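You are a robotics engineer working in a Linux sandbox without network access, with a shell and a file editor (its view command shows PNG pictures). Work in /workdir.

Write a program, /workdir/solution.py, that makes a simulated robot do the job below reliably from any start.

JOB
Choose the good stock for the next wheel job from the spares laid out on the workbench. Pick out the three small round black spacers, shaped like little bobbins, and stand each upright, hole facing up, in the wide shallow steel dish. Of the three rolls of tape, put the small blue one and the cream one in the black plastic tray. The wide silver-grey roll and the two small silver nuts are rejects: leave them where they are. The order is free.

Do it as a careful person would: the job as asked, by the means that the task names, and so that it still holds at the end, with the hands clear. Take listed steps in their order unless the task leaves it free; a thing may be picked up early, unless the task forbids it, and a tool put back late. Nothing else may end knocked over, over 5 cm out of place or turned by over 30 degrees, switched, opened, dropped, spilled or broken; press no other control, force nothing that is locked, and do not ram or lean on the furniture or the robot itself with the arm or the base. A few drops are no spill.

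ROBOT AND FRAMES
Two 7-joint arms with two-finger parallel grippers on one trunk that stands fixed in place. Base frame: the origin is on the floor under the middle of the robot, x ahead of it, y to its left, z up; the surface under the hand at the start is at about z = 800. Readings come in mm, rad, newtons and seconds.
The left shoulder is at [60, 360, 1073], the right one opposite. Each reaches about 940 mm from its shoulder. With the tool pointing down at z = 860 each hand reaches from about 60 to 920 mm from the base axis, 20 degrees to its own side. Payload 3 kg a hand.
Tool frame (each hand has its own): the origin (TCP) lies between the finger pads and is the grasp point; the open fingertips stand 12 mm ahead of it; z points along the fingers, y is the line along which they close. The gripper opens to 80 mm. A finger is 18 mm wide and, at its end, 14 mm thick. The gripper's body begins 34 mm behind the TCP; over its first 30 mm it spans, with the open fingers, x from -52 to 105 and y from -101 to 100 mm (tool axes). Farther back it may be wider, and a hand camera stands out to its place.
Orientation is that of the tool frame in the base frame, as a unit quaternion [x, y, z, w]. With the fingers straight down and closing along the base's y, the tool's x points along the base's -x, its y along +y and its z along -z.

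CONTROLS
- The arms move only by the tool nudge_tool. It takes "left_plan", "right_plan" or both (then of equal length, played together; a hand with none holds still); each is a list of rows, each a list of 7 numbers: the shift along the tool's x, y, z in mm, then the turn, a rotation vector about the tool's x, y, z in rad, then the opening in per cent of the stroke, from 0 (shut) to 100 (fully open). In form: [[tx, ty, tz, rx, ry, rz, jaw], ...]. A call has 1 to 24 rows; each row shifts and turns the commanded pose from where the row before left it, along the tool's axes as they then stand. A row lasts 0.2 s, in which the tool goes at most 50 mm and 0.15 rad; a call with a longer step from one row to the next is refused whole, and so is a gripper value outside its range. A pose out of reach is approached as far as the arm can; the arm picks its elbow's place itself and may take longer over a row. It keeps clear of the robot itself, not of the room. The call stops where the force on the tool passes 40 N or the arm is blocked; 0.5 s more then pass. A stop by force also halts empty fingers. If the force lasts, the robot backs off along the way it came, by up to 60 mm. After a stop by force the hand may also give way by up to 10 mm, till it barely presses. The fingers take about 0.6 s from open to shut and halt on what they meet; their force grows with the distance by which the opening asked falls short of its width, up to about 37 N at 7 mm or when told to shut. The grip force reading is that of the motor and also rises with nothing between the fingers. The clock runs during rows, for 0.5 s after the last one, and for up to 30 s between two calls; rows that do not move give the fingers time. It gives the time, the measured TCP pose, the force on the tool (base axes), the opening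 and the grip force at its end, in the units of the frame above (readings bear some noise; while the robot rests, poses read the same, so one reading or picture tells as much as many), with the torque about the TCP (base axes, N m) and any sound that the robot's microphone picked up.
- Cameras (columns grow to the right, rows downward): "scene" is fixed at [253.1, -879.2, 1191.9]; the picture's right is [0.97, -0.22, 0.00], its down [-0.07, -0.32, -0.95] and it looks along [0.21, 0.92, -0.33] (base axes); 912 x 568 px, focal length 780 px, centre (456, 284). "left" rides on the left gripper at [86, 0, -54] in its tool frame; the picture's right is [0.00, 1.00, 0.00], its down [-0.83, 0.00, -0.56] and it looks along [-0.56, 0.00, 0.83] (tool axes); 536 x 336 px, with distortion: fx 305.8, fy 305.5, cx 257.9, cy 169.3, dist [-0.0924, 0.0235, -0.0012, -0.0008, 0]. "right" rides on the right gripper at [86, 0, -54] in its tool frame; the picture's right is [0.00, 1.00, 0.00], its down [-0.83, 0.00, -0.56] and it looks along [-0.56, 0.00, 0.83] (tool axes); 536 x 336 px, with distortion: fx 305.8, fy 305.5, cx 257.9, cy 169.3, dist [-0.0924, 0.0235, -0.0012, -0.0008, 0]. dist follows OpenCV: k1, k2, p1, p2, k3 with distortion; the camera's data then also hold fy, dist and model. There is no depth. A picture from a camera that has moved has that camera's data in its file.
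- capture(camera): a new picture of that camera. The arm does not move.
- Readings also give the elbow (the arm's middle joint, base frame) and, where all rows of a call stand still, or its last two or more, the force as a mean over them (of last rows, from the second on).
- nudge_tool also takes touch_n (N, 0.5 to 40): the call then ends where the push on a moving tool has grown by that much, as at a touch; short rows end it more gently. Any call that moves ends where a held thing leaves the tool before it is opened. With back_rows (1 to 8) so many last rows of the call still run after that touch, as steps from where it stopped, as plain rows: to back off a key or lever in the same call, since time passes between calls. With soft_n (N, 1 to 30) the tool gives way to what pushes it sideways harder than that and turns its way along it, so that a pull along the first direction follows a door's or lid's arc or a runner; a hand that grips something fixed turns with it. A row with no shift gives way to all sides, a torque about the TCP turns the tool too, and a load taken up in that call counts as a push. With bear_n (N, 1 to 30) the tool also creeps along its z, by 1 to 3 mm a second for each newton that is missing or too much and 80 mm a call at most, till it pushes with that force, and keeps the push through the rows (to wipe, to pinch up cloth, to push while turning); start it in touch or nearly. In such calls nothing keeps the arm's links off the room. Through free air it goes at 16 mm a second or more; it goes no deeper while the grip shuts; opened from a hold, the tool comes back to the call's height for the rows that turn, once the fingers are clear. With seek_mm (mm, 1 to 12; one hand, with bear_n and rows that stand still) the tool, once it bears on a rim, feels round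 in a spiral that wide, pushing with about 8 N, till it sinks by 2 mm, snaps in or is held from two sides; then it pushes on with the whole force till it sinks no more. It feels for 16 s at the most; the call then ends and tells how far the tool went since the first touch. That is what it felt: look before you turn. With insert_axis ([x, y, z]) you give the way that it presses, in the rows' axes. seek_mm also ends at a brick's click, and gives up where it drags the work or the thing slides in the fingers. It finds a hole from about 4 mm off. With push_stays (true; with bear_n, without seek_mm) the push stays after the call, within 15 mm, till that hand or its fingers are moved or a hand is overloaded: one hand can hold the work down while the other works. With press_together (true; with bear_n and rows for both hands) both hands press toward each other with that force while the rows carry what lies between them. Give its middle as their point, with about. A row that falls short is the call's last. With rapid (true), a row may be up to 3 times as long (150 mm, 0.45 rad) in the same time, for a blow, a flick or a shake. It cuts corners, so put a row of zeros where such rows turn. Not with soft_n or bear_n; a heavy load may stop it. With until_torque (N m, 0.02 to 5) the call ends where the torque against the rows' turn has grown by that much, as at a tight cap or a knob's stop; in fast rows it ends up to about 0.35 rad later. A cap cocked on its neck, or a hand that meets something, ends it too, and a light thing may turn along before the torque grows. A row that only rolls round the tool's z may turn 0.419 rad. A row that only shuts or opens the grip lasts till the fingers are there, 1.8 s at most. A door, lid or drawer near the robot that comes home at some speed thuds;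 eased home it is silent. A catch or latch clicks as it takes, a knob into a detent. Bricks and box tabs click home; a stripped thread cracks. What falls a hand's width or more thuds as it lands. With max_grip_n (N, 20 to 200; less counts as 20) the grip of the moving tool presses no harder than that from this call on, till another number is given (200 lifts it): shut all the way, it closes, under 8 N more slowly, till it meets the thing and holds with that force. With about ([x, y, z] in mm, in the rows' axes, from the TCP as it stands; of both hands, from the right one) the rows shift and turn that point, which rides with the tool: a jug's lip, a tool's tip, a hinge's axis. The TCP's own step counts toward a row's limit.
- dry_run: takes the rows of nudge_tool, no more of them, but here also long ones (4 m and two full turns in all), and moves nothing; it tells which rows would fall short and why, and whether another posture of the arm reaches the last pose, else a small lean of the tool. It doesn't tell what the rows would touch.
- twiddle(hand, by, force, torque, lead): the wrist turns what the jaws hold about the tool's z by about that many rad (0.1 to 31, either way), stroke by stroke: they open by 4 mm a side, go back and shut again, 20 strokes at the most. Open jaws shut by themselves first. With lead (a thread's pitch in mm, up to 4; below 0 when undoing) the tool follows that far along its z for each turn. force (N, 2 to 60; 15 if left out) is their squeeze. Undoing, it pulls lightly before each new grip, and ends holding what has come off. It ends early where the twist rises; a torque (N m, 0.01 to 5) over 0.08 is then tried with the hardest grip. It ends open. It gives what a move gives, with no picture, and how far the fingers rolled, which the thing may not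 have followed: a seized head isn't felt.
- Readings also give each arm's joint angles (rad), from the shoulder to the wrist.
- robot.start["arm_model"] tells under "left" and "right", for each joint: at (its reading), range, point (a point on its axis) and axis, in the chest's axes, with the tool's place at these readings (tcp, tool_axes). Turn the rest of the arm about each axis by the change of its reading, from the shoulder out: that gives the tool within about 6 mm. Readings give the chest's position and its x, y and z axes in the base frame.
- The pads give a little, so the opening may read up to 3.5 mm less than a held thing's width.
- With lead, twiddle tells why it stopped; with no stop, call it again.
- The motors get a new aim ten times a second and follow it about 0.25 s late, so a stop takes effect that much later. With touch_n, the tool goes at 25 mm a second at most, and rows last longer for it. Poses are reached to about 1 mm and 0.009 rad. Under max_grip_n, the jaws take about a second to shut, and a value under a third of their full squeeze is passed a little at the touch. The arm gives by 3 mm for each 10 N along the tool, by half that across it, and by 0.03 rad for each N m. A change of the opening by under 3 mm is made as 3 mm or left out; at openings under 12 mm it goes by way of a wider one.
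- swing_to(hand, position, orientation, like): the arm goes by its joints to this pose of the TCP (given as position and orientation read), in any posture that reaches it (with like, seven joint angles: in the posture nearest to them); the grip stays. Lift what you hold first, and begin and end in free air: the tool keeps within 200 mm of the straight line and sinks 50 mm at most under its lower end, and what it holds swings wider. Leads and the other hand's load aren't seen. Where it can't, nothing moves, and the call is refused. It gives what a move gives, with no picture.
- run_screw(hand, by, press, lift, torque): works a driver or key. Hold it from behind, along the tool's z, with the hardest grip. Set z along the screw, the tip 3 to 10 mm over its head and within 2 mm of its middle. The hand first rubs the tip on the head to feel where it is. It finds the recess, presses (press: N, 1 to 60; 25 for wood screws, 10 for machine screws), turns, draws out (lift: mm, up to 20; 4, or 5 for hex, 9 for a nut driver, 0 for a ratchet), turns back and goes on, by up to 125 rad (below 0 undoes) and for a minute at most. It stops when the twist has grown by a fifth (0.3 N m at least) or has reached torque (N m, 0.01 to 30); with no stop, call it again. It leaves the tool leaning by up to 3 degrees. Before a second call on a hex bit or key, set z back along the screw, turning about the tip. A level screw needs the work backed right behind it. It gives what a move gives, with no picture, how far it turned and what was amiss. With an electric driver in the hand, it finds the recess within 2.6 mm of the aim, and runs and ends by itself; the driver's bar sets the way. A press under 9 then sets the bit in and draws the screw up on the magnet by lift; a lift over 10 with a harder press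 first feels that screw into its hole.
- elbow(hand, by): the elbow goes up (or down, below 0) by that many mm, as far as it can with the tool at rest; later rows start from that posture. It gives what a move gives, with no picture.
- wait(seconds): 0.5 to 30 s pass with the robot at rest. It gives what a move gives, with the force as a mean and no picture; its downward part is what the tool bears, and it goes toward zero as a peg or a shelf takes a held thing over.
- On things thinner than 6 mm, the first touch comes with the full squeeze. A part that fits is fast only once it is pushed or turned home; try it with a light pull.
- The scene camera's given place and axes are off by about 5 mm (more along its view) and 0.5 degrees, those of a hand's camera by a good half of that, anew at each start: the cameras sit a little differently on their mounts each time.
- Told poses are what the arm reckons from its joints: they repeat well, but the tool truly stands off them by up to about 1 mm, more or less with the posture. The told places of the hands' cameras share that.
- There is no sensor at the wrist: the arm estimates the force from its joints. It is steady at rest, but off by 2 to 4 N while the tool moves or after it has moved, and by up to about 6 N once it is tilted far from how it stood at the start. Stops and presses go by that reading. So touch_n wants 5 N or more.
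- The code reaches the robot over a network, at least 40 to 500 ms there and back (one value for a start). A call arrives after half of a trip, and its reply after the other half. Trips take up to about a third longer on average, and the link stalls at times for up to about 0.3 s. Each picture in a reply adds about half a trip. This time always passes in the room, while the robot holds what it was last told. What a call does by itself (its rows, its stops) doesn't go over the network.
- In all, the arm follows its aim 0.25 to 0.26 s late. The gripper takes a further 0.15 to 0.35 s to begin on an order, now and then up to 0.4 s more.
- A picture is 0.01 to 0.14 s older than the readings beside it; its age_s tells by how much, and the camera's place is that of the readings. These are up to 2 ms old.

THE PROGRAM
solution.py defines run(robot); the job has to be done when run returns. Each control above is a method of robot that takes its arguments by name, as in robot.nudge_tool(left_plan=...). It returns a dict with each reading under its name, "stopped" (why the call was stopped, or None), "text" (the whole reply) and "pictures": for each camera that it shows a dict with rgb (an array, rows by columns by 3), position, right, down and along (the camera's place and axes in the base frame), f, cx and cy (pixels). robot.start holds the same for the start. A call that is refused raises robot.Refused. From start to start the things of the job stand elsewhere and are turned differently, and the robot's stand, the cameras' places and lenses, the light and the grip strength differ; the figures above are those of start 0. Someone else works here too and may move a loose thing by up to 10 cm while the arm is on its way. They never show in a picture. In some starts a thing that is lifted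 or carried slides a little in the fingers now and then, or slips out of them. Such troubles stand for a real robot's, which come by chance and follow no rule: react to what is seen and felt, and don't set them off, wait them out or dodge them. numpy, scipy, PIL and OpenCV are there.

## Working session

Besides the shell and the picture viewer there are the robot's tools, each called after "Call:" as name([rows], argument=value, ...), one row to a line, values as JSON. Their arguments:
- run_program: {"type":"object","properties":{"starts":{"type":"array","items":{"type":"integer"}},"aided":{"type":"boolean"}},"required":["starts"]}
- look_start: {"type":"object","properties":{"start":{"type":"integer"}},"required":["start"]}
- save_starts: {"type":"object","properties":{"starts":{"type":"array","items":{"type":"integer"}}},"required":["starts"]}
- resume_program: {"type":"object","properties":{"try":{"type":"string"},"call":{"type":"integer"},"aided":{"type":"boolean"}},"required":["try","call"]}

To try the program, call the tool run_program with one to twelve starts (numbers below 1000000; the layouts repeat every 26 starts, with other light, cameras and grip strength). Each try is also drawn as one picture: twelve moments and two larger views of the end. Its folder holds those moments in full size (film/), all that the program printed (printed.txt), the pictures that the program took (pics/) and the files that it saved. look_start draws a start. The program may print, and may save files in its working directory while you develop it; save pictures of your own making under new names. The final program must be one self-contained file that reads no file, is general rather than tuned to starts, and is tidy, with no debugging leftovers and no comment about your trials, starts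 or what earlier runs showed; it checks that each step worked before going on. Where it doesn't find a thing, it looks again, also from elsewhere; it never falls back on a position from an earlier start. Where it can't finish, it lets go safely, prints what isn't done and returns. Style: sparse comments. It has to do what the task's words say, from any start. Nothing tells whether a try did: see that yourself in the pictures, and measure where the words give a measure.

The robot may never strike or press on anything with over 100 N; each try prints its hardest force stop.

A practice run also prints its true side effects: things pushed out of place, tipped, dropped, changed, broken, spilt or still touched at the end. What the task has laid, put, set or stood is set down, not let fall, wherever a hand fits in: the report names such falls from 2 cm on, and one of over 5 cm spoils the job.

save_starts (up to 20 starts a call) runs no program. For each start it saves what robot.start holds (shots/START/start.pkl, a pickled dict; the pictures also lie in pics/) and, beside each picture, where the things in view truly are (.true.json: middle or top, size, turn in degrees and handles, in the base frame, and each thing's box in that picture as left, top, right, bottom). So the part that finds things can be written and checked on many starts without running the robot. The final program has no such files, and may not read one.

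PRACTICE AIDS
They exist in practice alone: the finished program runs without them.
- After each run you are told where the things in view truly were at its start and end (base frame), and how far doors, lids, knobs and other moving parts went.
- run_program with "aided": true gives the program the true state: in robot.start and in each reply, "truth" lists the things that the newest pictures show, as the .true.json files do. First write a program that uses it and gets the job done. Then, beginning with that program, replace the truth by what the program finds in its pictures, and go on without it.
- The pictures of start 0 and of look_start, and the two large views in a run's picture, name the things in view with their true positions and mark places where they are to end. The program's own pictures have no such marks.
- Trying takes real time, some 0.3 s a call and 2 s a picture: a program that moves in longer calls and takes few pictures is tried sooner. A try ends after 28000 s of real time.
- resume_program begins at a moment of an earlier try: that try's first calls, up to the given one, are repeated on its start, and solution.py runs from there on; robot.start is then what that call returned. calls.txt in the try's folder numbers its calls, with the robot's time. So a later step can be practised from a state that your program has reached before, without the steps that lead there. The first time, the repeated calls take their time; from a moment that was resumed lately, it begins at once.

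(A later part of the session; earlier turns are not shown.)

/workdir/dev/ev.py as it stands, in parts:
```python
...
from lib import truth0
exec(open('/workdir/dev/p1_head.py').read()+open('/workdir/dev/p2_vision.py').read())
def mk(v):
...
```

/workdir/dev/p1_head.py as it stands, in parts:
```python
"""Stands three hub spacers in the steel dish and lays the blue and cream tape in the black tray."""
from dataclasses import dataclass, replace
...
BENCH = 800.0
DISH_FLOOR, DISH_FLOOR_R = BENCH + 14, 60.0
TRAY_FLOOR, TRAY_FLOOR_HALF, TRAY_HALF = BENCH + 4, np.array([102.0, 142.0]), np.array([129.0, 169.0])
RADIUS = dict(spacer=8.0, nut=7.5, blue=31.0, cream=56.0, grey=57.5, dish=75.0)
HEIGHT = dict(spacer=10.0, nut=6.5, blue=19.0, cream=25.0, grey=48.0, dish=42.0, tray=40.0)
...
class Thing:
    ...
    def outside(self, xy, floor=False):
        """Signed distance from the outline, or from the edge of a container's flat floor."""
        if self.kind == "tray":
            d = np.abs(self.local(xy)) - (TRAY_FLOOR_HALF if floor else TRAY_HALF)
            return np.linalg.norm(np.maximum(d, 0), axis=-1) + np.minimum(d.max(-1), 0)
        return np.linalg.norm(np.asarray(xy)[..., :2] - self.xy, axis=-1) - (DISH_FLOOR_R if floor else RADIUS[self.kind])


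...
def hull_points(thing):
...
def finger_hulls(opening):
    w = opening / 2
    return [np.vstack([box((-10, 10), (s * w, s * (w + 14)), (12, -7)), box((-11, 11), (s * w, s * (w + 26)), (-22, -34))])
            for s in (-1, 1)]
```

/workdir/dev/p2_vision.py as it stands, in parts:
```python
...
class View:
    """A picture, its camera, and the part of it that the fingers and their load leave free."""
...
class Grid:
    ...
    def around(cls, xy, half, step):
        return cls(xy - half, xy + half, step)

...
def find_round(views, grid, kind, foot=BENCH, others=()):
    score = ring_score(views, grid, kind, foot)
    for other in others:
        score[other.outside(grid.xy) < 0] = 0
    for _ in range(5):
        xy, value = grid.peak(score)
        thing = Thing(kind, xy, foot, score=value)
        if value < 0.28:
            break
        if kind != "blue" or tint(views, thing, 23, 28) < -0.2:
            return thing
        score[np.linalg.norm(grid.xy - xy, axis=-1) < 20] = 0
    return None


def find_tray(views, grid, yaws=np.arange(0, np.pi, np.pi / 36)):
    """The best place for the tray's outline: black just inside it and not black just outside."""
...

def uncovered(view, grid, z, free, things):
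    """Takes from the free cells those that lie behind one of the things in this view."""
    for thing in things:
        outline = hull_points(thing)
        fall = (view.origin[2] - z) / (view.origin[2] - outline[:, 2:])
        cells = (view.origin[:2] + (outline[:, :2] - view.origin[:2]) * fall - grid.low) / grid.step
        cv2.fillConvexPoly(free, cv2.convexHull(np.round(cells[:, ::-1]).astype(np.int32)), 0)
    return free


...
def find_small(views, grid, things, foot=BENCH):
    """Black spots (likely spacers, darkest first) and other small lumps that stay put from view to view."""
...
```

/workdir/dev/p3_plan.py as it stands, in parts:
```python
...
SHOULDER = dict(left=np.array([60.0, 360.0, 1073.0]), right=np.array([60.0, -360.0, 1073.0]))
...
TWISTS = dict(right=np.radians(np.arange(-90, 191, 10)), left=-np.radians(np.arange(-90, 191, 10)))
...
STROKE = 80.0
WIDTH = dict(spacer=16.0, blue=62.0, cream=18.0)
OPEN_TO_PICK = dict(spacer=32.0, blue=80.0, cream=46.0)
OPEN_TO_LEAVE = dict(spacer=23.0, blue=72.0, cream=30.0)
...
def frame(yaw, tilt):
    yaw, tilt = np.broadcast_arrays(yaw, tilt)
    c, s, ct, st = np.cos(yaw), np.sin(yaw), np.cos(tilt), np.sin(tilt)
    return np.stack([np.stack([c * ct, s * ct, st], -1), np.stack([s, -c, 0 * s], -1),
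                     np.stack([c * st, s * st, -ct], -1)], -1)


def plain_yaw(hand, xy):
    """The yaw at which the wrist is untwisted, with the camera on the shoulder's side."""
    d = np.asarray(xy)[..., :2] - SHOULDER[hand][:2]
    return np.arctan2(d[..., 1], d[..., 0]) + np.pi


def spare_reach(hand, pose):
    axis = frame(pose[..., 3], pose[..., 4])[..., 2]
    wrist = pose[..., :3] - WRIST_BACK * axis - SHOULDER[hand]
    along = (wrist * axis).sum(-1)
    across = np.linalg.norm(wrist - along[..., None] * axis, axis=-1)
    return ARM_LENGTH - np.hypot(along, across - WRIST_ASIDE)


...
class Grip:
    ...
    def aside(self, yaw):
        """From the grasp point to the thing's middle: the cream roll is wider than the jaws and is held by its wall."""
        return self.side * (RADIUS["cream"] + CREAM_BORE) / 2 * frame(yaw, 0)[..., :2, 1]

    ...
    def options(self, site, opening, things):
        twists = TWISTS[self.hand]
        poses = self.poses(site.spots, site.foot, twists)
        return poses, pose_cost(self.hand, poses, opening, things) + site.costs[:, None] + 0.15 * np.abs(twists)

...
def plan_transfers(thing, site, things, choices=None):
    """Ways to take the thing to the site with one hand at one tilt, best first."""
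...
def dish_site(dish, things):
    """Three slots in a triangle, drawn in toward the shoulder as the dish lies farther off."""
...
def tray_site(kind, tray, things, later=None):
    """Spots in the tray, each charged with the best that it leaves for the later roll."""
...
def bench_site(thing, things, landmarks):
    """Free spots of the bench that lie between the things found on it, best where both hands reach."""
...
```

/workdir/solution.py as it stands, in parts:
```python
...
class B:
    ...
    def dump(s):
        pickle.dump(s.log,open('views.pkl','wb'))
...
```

```bash
cd /workdir; cat > dev/p4_arms.py <<'E'

# ---------------------------------------------------------------- moving

TRAVEL = BENCH + 90
PARK = dict(left=(310.0, 500.0, BENCH + 380), right=(310.0, -500.0, BENCH + 380))


class Trouble(Exception):
    """A step did not work out; the things have to be looked at again."""


def raised(pose, z):
    return np.r_[pose[:2], z, pose[3:]]


class Arms:
    def __init__(self, robot):
        self.robot, self.state = robot, robot.start
        self.jaw = {hand: self.opening(hand) for hand in SHOULDER}

    def opening(self, hand):
        return float(np.clip(self.state[hand + "_opening"], 0, STROKE))

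    def placement(self, hand):
        return np.array(self.state[hand + "_position"], float), Rotation.from_quat(self.state[hand + "_orientation"]).as_matrix()

    def pose(self, hand):
        p, axes = self.placement(hand)
        yaw = np.arctan2(axes[0, 1], -axes[1, 1])
        tilt = np.arctan2(axes[:2, 2] @ [np.cos(yaw), np.sin(yaw)], -axes[2, 2])
        middle = plain_yaw(hand, p) + TWISTS[hand].mean()
        return np.r_[p, middle + (yaw - middle + np.pi) % (2 * np.pi) - np.pi, tilt]

    def rows(self, hand, poses):
        p, axes = self.placement(hand)
        rows = []
        for pose in poses:
            new = frame(pose[3], pose[4])
            turn = Rotation.from_matrix(axes.T @ new).as_rotvec()
            rows.append([float(v) for v in (*axes.T @ (pose[:3] - p), *turn, 100 * self.jaw[hand] / STROKE)])
            p, axes = pose[:3], new
        return rows

    def send(self, paths, **options):
        self.state = self.robot.nudge_tool(**{hand + "_plan": self.rows(hand, poses) for hand, poses in paths.items()}, **options)
        return self.state["stopped"]

    def move(self, targets, pace=1.0):
        """Takes each hand straight to its pose, easing in and out."""
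        for _ in range(6):
            starts = {hand: self.pose(hand) for hand in targets}
            spans = {hand: targets[hand] - starts[hand] for hand in targets}
            length = max(max(np.linalg.norm(d[:3]) / 46, np.linalg.norm(d[3:]) / 0.135) for d in spans.values())
            count = int(1.5 * length / pace) + 2
            legs = -(-count // 23)
            u = np.minimum(np.arange(1, -(-count // legs) + 2) / -(-count // legs), 1)[:, None]
            stopped = self.send({hand: starts[hand] + u * u * (3 - 2 * u) * spans[hand] / legs for hand in targets})
            if stopped:
                raise Trouble(stopped)
            if legs == 1:
                break
        for hand, target in targets.items():
            miss = np.abs(self.pose(hand) - target)
            if miss[:3].max() > 8 or miss[3:].max() > 0.06:
                raise Trouble(f"the {hand} hand fell short")

    def go(self, hand, pose, pace=1.0):
        self.move({hand: pose}, pace)

    def reachable(self, hand, waypoints):
        poses = [self.pose(hand)]
        for pose in waypoints:
            poses.extend(np.linspace(poses[-1], pose, 2 + int(abs(pose[3] - poses[-1][3]) / 1.2))[1:])
        return "fall short" not in self.robot.dry_run(**{hand + "_plan": self.rows(hand, poses[1:])})["text"]

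    def rise(self, hand, z=TRAVEL):
        if self.pose(hand)[2] < z - 3:
            self.go(hand, raised(self.pose(hand), z))

    def park(self, hand):
        pose = np.r_[PARK[hand], plain_yaw(hand, PARK[hand]), 0]
        if np.abs(self.pose(hand) - pose)[:3].max() > 10:
            self.rise(hand)
            self.go(hand, pose)

    def lower(self, hand, pose, step, force):
        """Goes down to the pose, or until it touches something; tells whether it touched."""
        for _ in range(5):
            start = self.pose(hand)
            count = int(np.clip(np.ceil(np.linalg.norm(pose[:3] - start[:3]) / step), 1, 24))
            stopped = self.send({hand: np.linspace(start, pose, count + 1)[1:]}, touch_n=force)
            if not stopped:
                return False
            if "force" not in stopped:
                raise Trouble(stopped)
            if start[2] - self.pose(hand)[2] < 1.5:
                break
        return True

    def set_jaw(self, hand, opening):
        self.jaw[hand] = opening
        self.state = self.robot.nudge_tool(**{hand + "_plan": [[0, 0, 0, 0, 0, 0, 100 * opening / STROKE]]})

    def look(self, hand, load=None):
        p, axes = self.placement(hand)
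        blockers = [p + points @ axes.T for points in finger_hulls(self.opening(hand))]
        picture = self.robot.capture(camera=hand)["pictures"][hand]
        return View(picture, blockers + ([hull_points(load)] if load else []))
E
cat > dev/p5_job.py <<'E'

# ---------------------------------------------------------------- the job

NAMES = dict(spacer="spacer", blue="blue tape", cream="cream tape", dish="steel dish", tray="black tray")
SPACERS = 3
# Survey stations: x, tilt in degrees, y of the left hand, y of the right hand.
STATIONS = [(430, 25, 400, -100), (430, 25, 100, -400), (640, 8, 100, -400), (640, 8, 400, -100)]
STATION_SHIFTS = [(0, 0), (-70, 110), (-40, -110)]


def look_pose(hand, xy, z, yaw, tilt):
    """A pose at that height whose camera looks steeply down on xy."""
    camera = frame(yaw, tilt) @ [86, 0, -54]
    heading = np.array([np.cos(yaw), np.sin(yaw)])
    pose = np.r_[xy - camera[:2] + 0.3 * (z + camera[2] - BENCH) * heading, z, yaw, tilt]
    return pose if spare_reach(hand, pose) > 10 else np.r_[xy, z, yaw, tilt]


class Job:
    def __init__(self, robot):
        self.arms = Arms(robot)
        self.things, self.landmarks, self.not_spacers = [], [], []
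        self.held = None

    def all(self, kind):
        return [t for t in self.things if t.kind == kind]

    def one(self, kind):
        return next(iter(self.all(kind)), None)

    def placed(self, kind):
        return [t for t in self.all(kind) if t.foot > BENCH and not t.lying]

    def undone(self):
        missing = SPACERS - len(self.placed("spacer"))
        return ([f"{missing} of the spacers not standing in the dish"] if missing > 0 else []) + \
               [f"{NAMES[kind]} not in the tray" for kind in ("blue", "cream") if not self.placed(kind)]

    def survey(self, shift):
        arms, views = self.arms, []
        for hand in SHOULDER:
            if arms.pose(hand)[2] < BENCH + 200:
                arms.park(hand)
        arms.jaw = dict(left=0.0, right=0.0)
        for x, tilt, *ys in STATIONS:
            arms.move({hand: np.r_[x + shift[0], y + shift[1], BENCH + 360, np.pi, np.radians(tilt)]
                       for hand, y in zip(("left", "right"), ys)})
            views += [arms.look("left"), arms.look("right")]
        self.things = find_large(views)
        spots, lumps = find_small(views, Grid((150, -850), (1050, 750), 2), self.things)
        spots = [s for s in spots if min(np.linalg.norm(s.xy - p[:2]) for p in SHOULDER.values()) < 900
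                 and (s.score > 0.95 or all(np.linalg.norm(s.xy - xy) > 12 for xy in self.not_spacers))]
        if self.one("dish") and sum(s.score > 0.95 for s in spots) < SPACERS:
            self.inspect_dish()
        self.things += spots[:max(SPACERS - len(self.all("spacer")), 0)]
        self.things += [n for n in lumps if all(s.outside(n.xy) > 4 for s in self.all("spacer"))]
        self.landmarks += [t.xy for t in self.things if t.kind != "nut" and (t.kind != "spacer" or t.score > 0.95)]

    def take_over(self, hand):
        self.arms.park("left" if hand == "right" else "right")
        self.arms.rise(hand)

    def inspect_dish(self):
        dish = self.one("dish")
        hand = min(SHOULDER, key=lambda h: np.linalg.norm(dish.xy - SHOULDER[h][:2]))
        for twist, tilt in ((0, 0.3), (np.pi * np.sign(TWISTS[hand].mean()), 0.4)):
            pose = look_pose(hand, dish.xy, BENCH + 130, plain_yaw(hand, dish.xy) + twist, tilt)
            if spare_reach(hand, pose) > 10:
                break
        self.take_over(hand)
        self.arms.go(hand, pose)
        self.read_dish(self.arms.look(hand))

    def read_dish(self, view):
        dish = self.one("dish")
        seen = find_round([view], Grid.around(dish.xy, 110, 1), "dish")
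        if not seen or np.linalg.norm(seen.xy - dish.xy) > 15:
            raise Trouble("the dish is no longer where it was")
        dish.xy = seen.xy
        spots = find_small([view], Grid.around(dish.xy, 80, 1), [], DISH_FLOOR)[0]
        inside = []
        for spacer in sorted((fit_spacer(view, s) for s in spots if dish.outside(s.xy, floor=True) < 0), key=lambda s: -s.score):
            if spacer.score > 0.4 and all(s.outside(spacer.xy) > 5 for s in inside):
                inside.append(spacer)
        self.things = [t for t in self.things if t.kind != "spacer" or t.foot == BENCH] + inside

    def site_for(self, thing):
        others = [t for t in self.things if t is not thing]
        if thing.kind == "spacer":
            return dish_site(self.one("dish"), others)
        later = "cream" if thing.kind == "blue" and not self.placed("cream") else None
        return tray_site(thing.kind, self.one("tray"), others, later)

    def choose(self, thing):
        """The best plan that the arm can follow: straight to the container, or else to a spot for the other hand."""
        for site in (self.site_for(thing), bench_site(thing, self.things, self.landmarks)):
            for plan in plan_transfers(thing, site, self.things)[:6]:
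                self.take_over(plan.grip.hand)
                stops = [raised(plan.pick, TRAVEL), plan.pick, raised(plan.pick, TRAVEL), raised(plan.place, TRAVEL), plan.place]
                if self.arms.reachable(plan.grip.hand, stops):
                    return plan, site
        raise Trouble(f"no way to take the {NAMES[thing.kind]}")

    def close_look(self, thing, plan):
        """Finds the thing again from just above it; tells whether the plan still fits."""
        arms, hand = self.arms, plan.grip.hand
        arms.jaw[hand] = OPEN_TO_PICK[thing.kind]
        if thing.kind == "spacer":
            arms.go(hand, look_pose(hand, thing.xy, TRAVEL, *plan.pick[3:]))
            view = arms.look(hand)
            spots = find_small([view], Grid.around(thing.xy, 45, 1), [], thing.foot)[0]
            fits = [fit_spacer(view, s) for s in spots if s.score > 0.8 and thing.outside(s.xy) < 12]
            seen = max(fits, key=lambda s: s.score, default=None)
            if not seen or seen.score < 0.5:
                self.not_spacers.append(thing.xy)
                raise Trouble("no spacer at the dark spot")
        else:
            arms.go(hand, raised(plan.pick, BENCH + 135))
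            view = arms.look(hand)
            seen = find_round([view], Grid.around(thing.xy, 100, 1), thing.kind, thing.foot)
            if not seen or np.linalg.norm(seen.xy - thing.xy) > 20:
                raise Trouble(f"the {NAMES[thing.kind]} is no longer where it was")
        shift, same = seen.xy - thing.xy, seen.lying == thing.lying
        thing.xy, thing.yaw, thing.lying = seen.xy, seen.yaw, seen.lying
        plan.pick[:2] += shift
        return same and np.linalg.norm(shift) < 9

    def pick(self, thing, plan):
        arms, hand = self.arms, plan.grip.hand
        arms.go(hand, raised(plan.pick, TRAVEL - 15))
        if arms.lower(hand, raised(plan.pick, plan.pick[2] + 8), 10, 8) or \
                (arms.lower(hand, plan.pick, 3, 8) and arms.pose(hand)[2] > plan.pick[2] + 1.5):
            raise Trouble(f"the hand met something on its way down to the {NAMES[thing.kind]}")
        arms.set_jaw(hand, 0)
        if not -4 < arms.opening(hand) - WIDTH[thing.kind] < 3:
            arms.set_jaw(hand, OPEN_TO_PICK[thing.kind])
            raise Trouble(f"the fingers missed the {NAMES[thing.kind]}")
        self.held = thing, plan.grip

    def holding(self):
        thing, grip = self.held
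        return self.arms.opening(grip.hand) > WIDTH[thing.kind] - 8

    def load(self):
        """The held thing where it hangs now."""
        thing, grip = self.held
        pose = self.arms.pose(grip.hand)
        return replace(thing, xy=pose[:2] + grip.aside(pose[3]), foot=pose[2] - grip.height)

    def carry(self, place):
        thing, grip = self.held
        z = BENCH + HEIGHT["grey"] + 8 + grip.height
        for pose in (raised(self.arms.pose(grip.hand), z), raised(place, z)):
            self.arms.go(grip.hand, pose, 0.7)
            if not self.holding():
                raise Trouble(f"the {NAMES[thing.kind]} slipped out")

    def best_place(self, site):
        thing, grip = self.held
        poses, cost = grip.options(site, OPEN_TO_LEAVE[thing.kind], [t for t in self.things if t is not thing])
        if not np.isfinite(cost).any():
            raise Trouble(f"no room within reach for the {NAMES[thing.kind]}")
        span = np.abs(poses - self.arms.pose(grip.hand))
        cost = cost + 1.5 * span[..., 3] + np.linalg.norm(span[..., :2], axis=-1) / 100
        return poses[np.unravel_index(cost.argmin(), cost.shape)]

    def check_holder(self, holder):
        """Finds the container again from over it and tells how far it had been off."""
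        hand = self.held[1].hand
        view = self.arms.look(hand, self.load())
        if holder.kind == "dish":
            seen = find_round([view], Grid.around(holder.xy, 190, 1.5), "dish")
        else:
            seen = find_tray([view], Grid.around(holder.xy, 300, 4), holder.yaw + np.radians(np.arange(-30, 31, 5)))
        return seen

    def set_down(self, place, foot):
        (thing, grip), arms = self.held, self.arms
        arms.go(grip.hand, raised(place, arms.pose(grip.hand)[2]))
        touched = arms.lower(grip.hand, raised(place, place[2] + 7), 10, 6) or \
            arms.lower(grip.hand, raised(place, place[2] - 7), 1.2, 5)
        if not self.holding():
            raise Trouble(f"the {NAMES[thing.kind]} slipped out")
        if not touched or arms.pose(grip.hand)[2] - place[2] > (8 if thing.kind == "spacer" else 15):
            raise Trouble(f"the {NAMES[thing.kind]} did not meet the surface where it should")
        thing.xy, thing.foot = self.load().xy, foot
        self.release()

    def release(self):
        (thing, grip), self.held = self.held, None
        self.arms.set_jaw(grip.hand, OPEN_TO_LEAVE[thing.kind])
        self.arms.rise(grip.hand)

    def transfer(self, thing):
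        for _ in range(3):
            plan, site = self.choose(thing)
            if self.close_look(thing, plan):
                break
        else:
            raise Trouble(f"the {NAMES[thing.kind]} is not seen steadily")
        self.pick(thing, plan)
        self.carry(plan.place)
        place = plan.place
        if site.holder:
            seen = self.check_holder(site.holder)
            print("holder", seen, site.holder)
            if site.holder.kind == "dish":
                if not seen:
                    raise Trouble("the dish is no longer where it was")
                place = place + np.r_[seen.xy - site.holder.xy, 0, 0, 0]
                site.holder.xy = seen.xy
        self.set_down(place, site.foot)
        if site.holder and site.holder.kind == "dish":
            hand = plan.grip.hand
            self.arms.go(hand, look_pose(hand, site.holder.xy, BENCH + 130, *place[3:]))
            self.read_dish(self.arms.look(hand))

    def recover(self):
        """Sets down whatever is still held and lifts the hands clear."""
        if self.held and self.holding():
            thing, grip = self.held
            try:
                place = self.best_place(bench_site(self.load(), [t for t in self.things if t is not thing], self.landmarks))
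                self.carry(place)
                self.set_down(place, BENCH)
            except Trouble:
                if self.held and self.holding():
                    self.arms.lower(grip.hand, raised(self.arms.pose(grip.hand), BENCH), 5, 6)
                    self.release()
        self.held = None
        for hand in SHOULDER:
            self.arms.rise(hand)

    def next_thing(self):
        for kind, holder in (("spacer", "dish"), ("blue", "tray"), ("cream", "tray")):
            for thing in self.all(kind):
                if self.one(holder) and thing not in self.placed(kind):
                    return thing
        return None

    def work(self):
        fruitless = 0
        for _ in range(8):
            try:
                self.survey(STATION_SHIFTS[fruitless % len(STATION_SHIFTS)])
                if not self.undone():
                    return
                fruitless += not self.next_thing()
                if fruitless > len(STATION_SHIFTS):
                    return
                for _ in range(12):
                    thing = self.next_thing()
                    if thing:
                        self.transfer(thing)
            except Trouble as trouble:
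                print(f"Looking again: {trouble}")
                self.recover()


def run(robot):
    job = Job(robot)
    job.work()
    for hand in SHOULDER:
        job.arms.park(hand)
    print("Not done: " + "; ".join(job.undone()) if job.undone() else "Done.")
E
python3 - <<'E'
s=open('/workdir/dev/p2_vision.py').read()
s=s.replace('''def uncovered(''','''def find_large(views):
    """The rolls and containers in the survey views."""
    grid = Grid((150, -850), (1150, 750), 2.5)
    rolls = sorted(filter(None, (find_round(views, grid, kind) for kind in ("cream", "grey"))), key=lambda t: -t.score)
    if len(rolls) == 2 and rolls[0].outside(rolls[1].xy) < 20:
        rolls[1] = find_round(views, grid, rolls[1].kind, others=rolls[:1])
    things = [t for t in rolls if t]
    things += filter(None, [find_round(views, grid, "dish", others=things), find_round(views, grid, "blue")])
    tray = find_tray(views, Grid((150, -850), (1300, 850), 5))
    if tray:
        for thing in things:
            if tray.outside(thing.xy, floor=True) < 8 - RADIUS[thing.kind]:
                thing.foot = TRAY_FLOOR
        things.append(tray)
    return things


def uncovered(''').replace("if value < 0.28:","if value < 0.42:")
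open('/workdir/dev/p2_vision.py','w').write(s)
E
cat > dev/p9_dev.py <<'E'


# ---- development logging
import pickle as _pk, builtins as _bi, traceback as _tb
_run, _log, _views, _out = run, open("log.txt", "w"), [], []
def _L(*a):
    _bi.print(*a, file=_log, flush=True)
def print(*a):
    _L("PRINT", *a)
    if not str(a[0]).startswith("holder"): _out.append(str(a[0])[:110])
class _R:
    def __init__(s, r): s.r, s.start, s.Refused, s.n, s.truth, s.pos = r, r.start, r.Refused, 0, r.start.get("truth"), {}
    def __getattr__(s, k):
        def f(**kw):
            s.n += 1
            o = getattr(s.r, k)(**kw)
            if o.get("truth"): s.truth = o["truth"]
            if k == "nudge_tool":
                hs = [h for h in ("left", "right") if h + "_plan" in kw]
                _L(f"  #{s.n} t{o['clock']}", *[f"{h[0]} n{len(kw[h+'_plan'])} {o[h+'_position']} w{o[h+'_opening']} F{o[h+'_force']}" for h in hs], kw.get("touch_n", ""), o["stopped"] or "",
                   *[l for l in o["text"].split("\n") if not l.startswith(("left_", "right_", "chest", "clock", "stopped")) and "allow a turn" not in l])
            elif k == "dry_run": _L(f"  #{s.n} dry", o["text"])
            elif k == "capture" and o.get("truth"):
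                for t in o["truth"]:
                    if "centre" in t:
                        key = (t["name"], tuple(t["centre"]), t["tilt"])
                        if key not in s.pos: s.pos[key] = 1; _L("   TRUE", *key)
            return o
        return f
def _wrap(cls, name, after):
    old = getattr(cls, name)
    def f(self, *a, **k):
        r = old(self, *a, **k); after(self, r, *a, **k); return r
    setattr(cls, name, f)
def _T(t): return f"{t.kind}({t.xy[0]:.1f},{t.xy[1]:.1f},{t.foot:.0f}{',LYING' if t.lying else ''}{f',y{np.degrees(t.yaw):.0f}' if t.kind=='tray' or t.lying else ''}|{t.score:.2f})"
Thing.__repr__ = _T
def _look(self, v, hand, load=None):
    import inspect
    _views.append(dict(v.cam, cam=hand, n=self.robot.n, tag=inspect.stack()[2].function, truth=self.robot.truth, free=np.packbits(v.free), pose=self.pose(hand), opening=self.opening(hand)))
_wrap(Arms, "look", _look)
_wrap(Job, "survey", lambda s, r, *a: _L("SURVEY", [t for t in s.things if t.kind != "nut"], len(s.all("nut"))))
_wrap(Job, "choose", lambda s, r, t: _L("PLAN", t, r[0].grip, f"c{r[0].cost:.1f}", r[0].pick.round(2), r[0].place.round(2), r[1].holder))
_wrap(Job, "close_look", lambda s, r, t, p: _L("LOOK", t, r))
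_wrap(Job, "read_dish", lambda s, r, *a: _L("DISH", s.one("dish"), [t for t in s.all("spacer") if t.foot > BENCH]))
def run(robot):
    try: _run(_R(robot))
    except Exception:
        _L(_tb.format_exc()); raise
    finally:
        _pk.dump(_views, open("views.pkl", "wb")); _bi.print(" / ".join(_out))
E
cat > dev/build.sh <<'E'
#!/bin/bash
cd /workdir/dev; cat p1_head.py p2_vision.py p3_plan.py p4_arms.py p5_job.py > ../solution.py
[ "$1" = final ] || cat p9_dev.py >> ../solution.py
cd ..; python3 -c "import ast;ast.parse(open('solution.py').read())" && wc -l solution.py
E
chmod +x dev/build.sh; dev/build.sh
```

```text
930 solution.py
```

Call:
run_program(starts=[1,0], aided=true)

```text
start 1: the program crashed; ended at 68 s after 32 calls; force stops 0; side effects: none; picture: runs/006_start1/film.png
truly, at the start (base frame, mm): hub spacer middle [584.0, 90.0, 805.0], turned -29.0 degrees; dish top [937.0, -332.0, 814.0], turned -53.0 degrees; hub spacer middle [422.0, 110.0, 805.0], turned -143.0 degrees; hub spacer middle [627.0, 44.0, 805.0], turned 78.0 degrees; insulating tape middle [620.0, -297.0, 809.0], turned 133.0 degrees; tray top [868.0, 304.0, 804.0], turned -123.0 degrees; masking tape middle [398.0, -2.0, 812.0], turned -49.0 degrees; duct tape middle [533.0, -90.0, 824.0], turned 142.0 degrees; spare eight mm nut middle [644.0, 232.0, 803.0], turned 108.0 degrees; spare eight mm nut middle [718.0, 59.0, 803.0], turned -174.0 degrees; parts dish middle [937.0, -332.0, 821.0], turned -53.0 degrees
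truly, at the end (base frame, mm): hub spacer middle [584.0, 90.0, 805.0], turned -29.0 degrees; dish top [937.0, -332.0, 814.0], turned -53.0 degrees; hub spacer middle [422.0, 110.0, 805.0], turned -143.0 degrees; hub spacer middle [900.0, -333.0, 819.0], turned -175.0 degrees; insulating tape middle [620.0, -297.0, 809.0], turned 133.0 degrees; tray top [868.0, 304.0, 804.0], turned -123.0 degrees; masking tape middle [398.0, -2.0, 812.0], turned -49.0 degrees; duct tape middle [533.0, -90.0, 824.0], turned 142.0 degrees; spare eight mm nut middle [644.0, 232.0, 803.0], turned 108.0 degrees; spare eight mm nut middle [718.0, 59.0, 803.0], turned -174.0 degrees; parts dish middle [937.0, -332.0, 821.0], turned -53.0 degrees; wooden chock middle [1100.0, -314.0, 838.0], turned -58.0 degrees; rag middle [1326.0, -477.0, 802.0], its own corners [[1182.0, -437.0, 801.0], [1347.0, -600.0, 800.0], [1455.0, -535.0, 800.0], [1344.0, -372.0, 806.0]], 100% lying open

Traceback (most recent call last):
  File "solution.py", line 926, in run
    try: _run(_R(robot))
         ~~~~^^^^^^^^^^^
  File "solution.py", line 877, in run
    job.work()
    ~~~~~~~~^^
  File "solution.py", line 869, in work
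    self.transfer(thing)
    ~~~~~~~~~~~~~^^^^^^^
  File "solution.py", line 831, in transfer
    self.read_dish(self.arms.look(hand))
                   ~~~~~~~~~~~~~~^^^^^^
  File "solution.py", line 913, in f
    r = old(self, *a, **k); after(self, r, *a, **k); return r
  File "solution.py", line 614, in look
    picture = self.robot.capture(camera=hand)["pictures"][hand]
              ~~~~~~~~~~~~~~~~~~^^^^^^^^^^^^^
  File "solution.py", line 906, in f
    key = (t["name"], tuple(t["centre"]), t["tilt"])
                                          ~^^^^^^^^
KeyError: 'tilt'

start 0: the program ran to its end; ended at 557 s after 267 calls; force stops 0; side effects: spacer tipped; picture: runs/006_start0/film.png
truly, at the start (base frame, mm): hub spacer middle [339.0, 227.0, 805.0], turned -152.0 degrees; dish top [517.0, -343.0, 814.0], turned -75.0 degrees; hub spacer middle [542.0, -36.0, 805.0], turned -107.0 degrees; hub spacer middle [398.0, -112.0, 805.0], turned -127.0 degrees; insulating tape middle [557.0, 55.0, 809.0], turned 65.0 degrees; tray top [809.0, 244.0, 804.0], turned 167.0 degrees; masking tape middle [428.0, 289.0, 812.0], turned -170.0 degrees; duct tape middle [415.0, 128.0, 824.0], turned 104.0 degrees; spare eight mm nut middle [598.0, 319.0, 803.0], turned 116.0 degrees; spare eight mm nut middle [509.0, -83.0, 803.0], turned -176.0 degrees; parts dish middle [517.0, -343.0, 821.0], turned -75.0 degrees; parts tray middle [809.0, 244.0, 820.0], turned 167.0 degrees
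truly, at the end (base frame, mm): hub spacer middle [458.0, -173.0, 807.0], turned -116.0 degrees; dish top [517.0, -343.0, 814.0], turned -75.0 degrees; hub spacer middle [449.0, -223.0, 805.0], turned -178.0 degrees; hub spacer middle [494.0, -349.0, 819.0], turned -143.0 degrees; insulating tape middle [557.0, 55.0, 809.0], turned 65.0 degrees; tray top [809.0, 244.0, 804.0], turned 167.0 degrees; masking tape middle [428.0, 289.0, 812.0], turned -170.0 degrees; duct tape middle [415.0, 128.0, 824.0], turned 104.0 degrees; spare eight mm nut middle [598.0, 319.0, 803.0], turned 116.0 degrees; spare eight mm nut middle [509.0, -83.0, 803.0], turned -176.0 degrees
Looking again: the fingers missed the spacer / Looking again: the dish is no longer where it was / Looking again: the dish is no longer where it was / Looking again: the spacer did not meet the surface where it should / Looking again: the spacer did not meet the surface where it should / Looking again: the dish is no longer where it was / Looking again: stopped in row 12 (right hand): the held thing left the tool; the commanded pose is now the mea / Looking again: the fingers missed the spacer / Not done: 2 of the spacers not standing in the dish; blue tape not in the tray; cream tape not in the tray
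```

```bash
cd /workdir && ls && ls runs dev && wc -l dev/p*.py && cat dev/p1_head.py dev/p2_vision.py
```

```text
data
dev
pics
runs
shots
solution.py
start0
sum.py
dev:
base.py
build.sh
crop.py
ev.py
ev2.py
ev3.py
evp.py
geom.py
lib.py
ortho.py
p1_head.py
p2_vision.py
p3_plan.py
p4_arms.py
p5_job.py
p9_dev.py
scan.py

runs:
002_start1
003_start0
004_start0
004_start1
004_start10
004_start11
004_start2
004_start3
004_start4
004_start5
004_start6
004_start7
004_start8
004_start9
005_start0
006_start0
006_start1
   79 dev/p1_head.py
  234 dev/p2_vision.py
  194 dev/p3_plan.py
  108 dev/p4_arms.py
  265 dev/p5_job.py
   50 dev/p9_dev.py
  930 total
"""Stands three hub spacers in the steel dish and lays the blue and cream tape in the black tray."""
from dataclasses import dataclass, replace

import cv2
import numpy as np
from scipy import ndimage, optimize
from scipy.spatial.transform import Rotation

BENCH = 800.0
DISH_FLOOR, DISH_FLOOR_R = BENCH + 14, 60.0
TRAY_FLOOR, TRAY_FLOOR_HALF, TRAY_HALF = BENCH + 4, np.array([102.0, 142.0]), np.array([129.0, 169.0])
RADIUS = dict(spacer=8.0, nut=7.5, blue=31.0, cream=56.0, grey=57.5, dish=75.0)
HEIGHT = dict(spacer=10.0, nut=6.5, blue=19.0, cream=25.0, grey=48.0, dish=42.0, tray=40.0)
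CREAM_BORE = 38.0
# The circular edges by which each round thing is known: (height over its foot, radius).
EDGES = dict(blue=[(19, 19.5), (19, 31)], cream=[(25, 38.5), (25, 56)], grey=[(48, 38.5), (48, 57.5)],
             dish=[(39, 73.5), (8, 63.5)])


@dataclass(eq=False)
class Thing:
    kind: str
    xy: np.ndarray
    foot: float = BENCH
    yaw: float = 0.0
    score: float = 0.0
    lying: bool = False

    @property
    def top(self):
        return self.foot + (2 * RADIUS[self.kind] if self.lying else HEIGHT[self.kind])

    def local(self, xy):
        return (np.asarray(xy)[..., :2] - self.xy) @ turn2(self.yaw)

    def outside(self, xy, floor=False):
        """Signed distance from the outline, or from the edge of a container's flat floor."""
        if self.kind == "tray":
            d = np.abs(self.local(xy)) - (TRAY_FLOOR_HALF if floor else TRAY_HALF)
            return np.linalg.norm(np.maximum(d, 0), axis=-1) + np.minimum(d.max(-1), 0)
        return np.linalg.norm(np.asarray(xy)[..., :2] - self.xy, axis=-1) - (DISH_FLOOR_R if floor else RADIUS[self.kind])


def turn2(a):
    return np.array([[np.cos(a), -np.sin(a)], [np.sin(a), np.cos(a)]])


def circle(r, n=24):
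    a = np.arange(n) * 2 * np.pi / n
    return r * np.column_stack([np.cos(a), np.sin(a)])


def at_height(xy, z):
    xy = np.asarray(xy, float)
    return np.concatenate([xy, np.full(xy.shape[:-1] + (1,), z)], -1)


def box(xs, ys, zs):
    return np.array([[x, y, z] for x in xs for y in ys for z in zs], float)


def hull_points(thing):
    if thing.lying:
        r, h = RADIUS["spacer"], HEIGHT["spacer"]
        rim = circle(r)
        ends = [np.column_stack([np.full(len(rim), s * h / 2), rim[:, 0]]) @ turn2(thing.yaw).T for s in (-1, 1)]
        return np.vstack([np.column_stack([thing.xy + e, thing.foot + r + rim[:, 1]]) for e in ends])
    if thing.kind == "tray":
        rim = thing.xy + box((-1, 1), (-1, 1), (0,))[:, :2] * TRAY_HALF @ turn2(thing.yaw).T
    else:
        rim = thing.xy + circle(RADIUS[thing.kind])
    return np.vstack([at_height(rim, thing.foot), at_height(rim, thing.foot + HEIGHT[thing.kind])])


def finger_hulls(opening):
    w = opening / 2
    return [np.vstack([box((-10, 10), (s * w, s * (w + 14)), (12, -7)), box((-11, 11), (s * w, s * (w + 26)), (-22, -34))])
            for s in (-1, 1)]


# ---------------------------------------------------------------- seeing

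class View:
    """A picture, its camera, and the part of it that the fingers and their load leave free."""

    def __init__(self, picture, blockers=()):
        self.cam = picture
        self.origin = np.asarray(picture["position"], float)
        self.axes = np.column_stack([picture[k] for k in ("right", "down", "along")])
        self.log = np.log(picture["rgb"].astype(np.float32) + 6)
        self.grey = self.log.mean(2)
        mask = np.zeros(self.grey.shape, np.uint8)
        for points in blockers:
            cv2.fillConvexPoly(mask, cv2.convexHull(self.project(points).astype(np.int32)), 1)
        self.free = 1 - cv2.dilate(mask, np.ones((25, 25), np.uint8))

    def project(self, points):
        c = (points - self.origin) @ self.axes
        depth = np.maximum(c[..., 2], 5)
        x, y = np.clip(c[..., 0] / depth, -3, 3), np.clip(c[..., 1] / depth, -3, 3)
        k1, k2, p1, p2, k3 = self.cam.get("dist", np.zeros(5))
        r2 = np.minimum(x * x + y * y, 2)
        s = 1 + r2 * (k1 + r2 * (k2 + r2 * k3))
        x, y = x * s + 2 * p1 * x * y + p2 * (r2 + 2 * x * x), y * s + p1 * (r2 + 2 * y * y) + 2 * p2 * x * y
        return np.stack([self.cam["f"] * x + self.cam["cx"],
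                         self.cam.get("fy", self.cam["f"]) * y + self.cam["cy"]], -1).astype(np.float32)

    def pixels(self, uv, image):
        """The image at a 2-D array of pixel places, and 1 where these are in free view."""
        uv = np.ascontiguousarray(uv, np.float32)
        return (cv2.remap(image, uv, None, cv2.INTER_LINEAR, borderMode=cv2.BORDER_REPLICATE),
                cv2.remap(self.free, uv, None, cv2.INTER_NEAREST).astype(np.float32))

    def plan(self, grid, z, image):
        """The image as seen from above, taking all of it to lie at height z."""
        return self.pixels(self.project(at_height(grid.xy, z)), image)


class Grid:
    def __init__(self, low, high, step):
        self.low, self.step = np.asarray(low, float), step
        self.xy = np.stack(np.meshgrid(*[np.arange(a, b, step) for a, b in zip(low, high)], indexing="ij"), -1)

    @classmethod
    def around(cls, xy, half, step):
        return cls(xy - half, xy + half, step)

    def offsets(self, reach):
        n = int(reach / self.step) + 2
        return np.stack(np.meshgrid(*[np.arange(-n, n + 1) * self.step] * 2, indexing="ij"), -1)

    def band(self, inner, outer):
        r = np.linalg.norm(self.offsets(outer), axis=-1)
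        return ((r >= inner) & (r <= outer)).astype(np.float32)

    def peak(self, score):
        i = np.array(np.unravel_index(np.argmax(score), score.shape))
        p = np.pad(score, 1, mode="edge")[i[0]:i[0] + 3, i[1]:i[1] + 3]
        shift = [np.clip((c - a) / max(2 * (2 * b - a - c), 1e-6), -0.5, 0.5) for a, b, c in (p[:, 1], p[1])]
        return self.low + (i + shift) * self.step, float(p[1, 1])


def correlate(image, kernel):
    return cv2.filter2D(image.astype(np.float32), -1, kernel.astype(np.float32), borderType=cv2.BORDER_CONSTANT)


def edge_field(view, grid, z):
    """Edge directions as unit vectors of the doubled angle, fading out where the edge is weak."""
    log, free = view.plan(grid, z, view.log)
    free = cv2.erode(free, np.ones((5, 5), np.uint8))
    channels = np.dstack([log.mean(2), 1.5 * (log[..., 1] - log[..., 2]), log[..., 0] - log[..., 1]])
    channels = cv2.GaussianBlur(channels, (0, 0), max(0.7, 1.2 / grid.step))
    gx, gy = cv2.Sobel(channels, -1, 0, 1), cv2.Sobel(channels, -1, 1, 0)
    energy = (gx * gx + gy * gy).sum(2)
    noise = 8 * np.median(energy[free > 0]) if free.any() else 1
    weight = free / (energy + noise + 1e-6)
    return (gx * gx - gy * gy).sum(2) * weight, (2 * gx * gy).sum(2) * weight, free


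def ring_score(views, grid, kind, foot):
    """How well the thing's circular edges, centred at each cell, fit the edges seen."""
    total, seen = 0, 0
    for view in views:
        fields = {z: edge_field(view, grid, foot + z) for z in {z for z, _ in EDGES[kind]}}
        for z, radius in EDGES[kind]:
            o = grid.offsets(radius + 6)
            ring = np.exp(-0.5 * ((np.linalg.norm(o, axis=-1) - radius) / max(1.2, 0.8 * grid.step)) ** 2)
            ring /= ring.sum() * len(EDGES[kind])
            angle = 2 * np.arctan2(o[..., 1], o[..., 0])
            c, s, free = fields[z]
            total = total + correlate(c, ring * np.cos(angle)) + correlate(s, ring * np.sin(angle))
            seen = seen + correlate(free, ring)
    return total / np.maximum(seen, 0.6 if len(views) == 1 else 1.2)


def tint(views, thing, inner, outer):
    """Median yellowness (negative: blueness) of a ring at the height of the thing's top."""
    points = at_height(np.stack([thing.xy + circle(r, 48) for r in np.linspace(inner, outer, 3)]),
                       thing.foot + HEIGHT[thing.kind])
    values = []
    for view in views:
        yellow = view.log[..., :2].mean(2) - view.log[..., 2]
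        value, free = view.pixels(view.project(points), yellow)
        values.extend(value[free > 0])
    return float(np.median(values)) if values else 0.0


def find_round(views, grid, kind, foot=BENCH, others=()):
    score = ring_score(views, grid, kind, foot)
    for other in others:
        score[other.outside(grid.xy) < 0] = 0
    for _ in range(5):
        xy, value = grid.peak(score)
        thing = Thing(kind, xy, foot, score=value)
        if value < 0.42:
            break
        if kind != "blue" or tint(views, thing, 23, 28) < -0.2:
            return thing
        score[np.linalg.norm(grid.xy - xy, axis=-1) < 20] = 0
    return None


def find_tray(views, grid, yaws=np.arange(0, np.pi, np.pi / 36)):
    """The best place for the tray's outline: black just inside it and not black just outside."""
    dark, seen = 0, 0
    for view in views:
        value, free = view.plan(grid, BENCH + HEIGHT["tray"], view.log.max(2))
        limit = np.clip(np.percentile(view.grey[view.free > 0], 85) - 1.25, np.log(26), np.log(48))
        dark, seen = dark + free * np.clip(0.5 + (limit - value) / 0.4, 0, 1), seen + free
    dark = (2 * dark - seen) / np.maximum(seen, 1)
    offsets = grid.offsets(np.linalg.norm(TRAY_HALF) + 20)

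    def fit(yaw):
        d = Thing("tray", np.zeros(2), yaw=yaw).outside(offsets)
        inner, outer = np.clip(-d / 4, 0, 1) * (d > -28), np.clip(d / 4, 0, 1) * (d < 20)
        xy, value = grid.peak(correlate(dark, (inner / inner.sum() - outer / outer.sum()) / 2))
        return Thing("tray", xy, yaw=yaw, score=value)

    best = max(map(fit, yaws), key=lambda t: t.score)
    best = max(map(fit, best.yaw + np.radians(np.arange(-3, 3.1))), key=lambda t: t.score)
    return best if best.score > 0.3 else None


def find_large(views):
    """The rolls and containers in the survey views."""
    grid = Grid((150, -850), (1150, 750), 2.5)
    rolls = sorted(filter(None, (find_round(views, grid, kind) for kind in ("cream", "grey"))), key=lambda t: -t.score)
    if len(rolls) == 2 and rolls[0].outside(rolls[1].xy) < 20:
        rolls[1] = find_round(views, grid, rolls[1].kind, others=rolls[:1])
    things = [t for t in rolls if t]
    things += filter(None, [find_round(views, grid, "dish", others=things), find_round(views, grid, "blue")])
    tray = find_tray(views, Grid((150, -850), (1300, 850), 5))
    if tray:
        for thing in things:
            if tray.outside(thing.xy, floor=True) < 8 - RADIUS[thing.kind]:
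                thing.foot = TRAY_FLOOR
        things.append(tray)
    return things


def uncovered(view, grid, z, free, things):
    """Takes from the free cells those that lie behind one of the things in this view."""
    for thing in things:
        outline = hull_points(thing)
        fall = (view.origin[2] - z) / (view.origin[2] - outline[:, 2:])
        cells = (view.origin[:2] + (outline[:, :2] - view.origin[:2]) * fall - grid.low) / grid.step
        cv2.fillConvexPoly(free, cv2.convexHull(np.round(cells[:, ::-1]).astype(np.int32)), 0)
    return free


def spot_maps(view, grid, z, things):
    """For each cell: how much darker than its surroundings it is, and how much like a small object."""
    grey, free = view.plan(grid, z, view.grey)
    free[[0, -1]], free[:, [0, -1]] = 0, 0
    free = uncovered(view, grid, z, cv2.erode(free, grid.band(0, 10).astype(np.uint8)), things)
    smooth = cv2.GaussianBlur(grey, (0, 0), 1.2 / grid.step)
    around = np.stack([np.roll(smooth, tuple(np.round(o / grid.step).astype(int)), (0, 1)) for o in circle(15, 12)])
    core = grid.band(0, 6)
    dark = np.partition(around, 3, axis=0)[3] - np.log(correlate(np.exp(grey), core / core.sum()) + 1e-3)
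    lump = np.sqrt(np.maximum(cv2.cornerMinEigenVal(smooth, 2 * int(7 / grid.step) + 1), 0)) * 4 / grid.step
    return np.clip(dark, 0, 1.1), np.clip(lump, 0, 1), free


def peaks(grid, score, least, most):
    score = ndimage.gaussian_filter(score, 2 / grid.step)
    for _ in range(most):
        xy, value = grid.peak(score)
        if value < least:
            return
        yield xy, value
        score[np.linalg.norm(grid.xy - xy, axis=-1) < 14] = 0


def find_small(views, grid, things, foot=BENCH):
    """Black spots (likely spacers, darkest first) and other small lumps that stay put from view to view."""
    darks, lumps, seen = 0, 0, 0
    slack = grid.band(0, 4.5 if len(views) > 1 else 0).astype(np.uint8)
    for view in views:
        dark, lump, free = spot_maps(view, grid, foot + 5, things)
        darks, lumps, seen = darks + cv2.dilate(dark * free, slack) * free, lumps + lump * free, seen + free
    seen = np.maximum(seen, min(len(views), 1.5))
    spacers = [Thing("spacer", xy, foot, score=v) for xy, v in peaks(grid, darks / seen, 0.45, 10)]
    for thing in things:
        lumps[thing.outside(grid.xy) < 8] = 0
    return spacers, [Thing("nut", xy, foot, score=v) for xy, v in peaks(grid, lumps / seen, 0.3, 60)]


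def fit_outline(view, thing):
    """The thing shifted to where its silhouette best parts dark from light."""
    hull = cv2.convexHull(view.project(hull_points(thing)))[:, 0]
    loop = np.vstack([hull, hull[:1]])
    run = np.r_[0, np.cumsum(np.linalg.norm(np.diff(loop, axis=0), axis=1))]
    at = np.linspace(0, run[-1], 48, endpoint=False)
    outline = np.column_stack([np.interp(at, run, loop[:, i]) for i in (0, 1)])
    normal = (np.roll(outline, -1, 0) - np.roll(outline, 1, 0)) @ turn2(np.pi / 2)
    normal *= np.sign((normal * (outline - outline.mean(0))).sum()) / np.linalg.norm(normal, axis=1, keepdims=True)
    grid = Grid.around(thing.xy, 6, 0.4)
    middle = thing.foot + 6
    shifts = (view.project(at_height(grid.xy, middle)) - view.project(at_height(thing.xy, middle))).reshape(-1, 1, 2)
    step = 0
    for pixels in (1.0, 2.5):
        (outer, free), (inner, _) = (view.pixels(outline + shifts + s * pixels * normal, view.grey) for s in (1, -1))
        step = step + (np.tanh((outer - inner) / 0.6) * free).mean(1) / 2
    xy, value = grid.peak(step.reshape(grid.xy.shape[:2]))
    return Thing(thing.kind, xy, thing.foot, thing.yaw, value, thing.lying)


def fit_spacer(view, spot):
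    """The spacer at a dark spot of a close view from above, standing or lying on its side."""
    standing = fit_outline(view, Thing("spacer", spot.xy, spot.foot))
    lying = max((fit_outline(view, Thing("spacer", spot.xy, spot.foot, yaw, lying=True))
                 for yaw in np.arange(0, np.pi, np.pi / 18)), key=lambda t: t.score)
    return lying if lying.score > 1.08 * standing.score else standing
```

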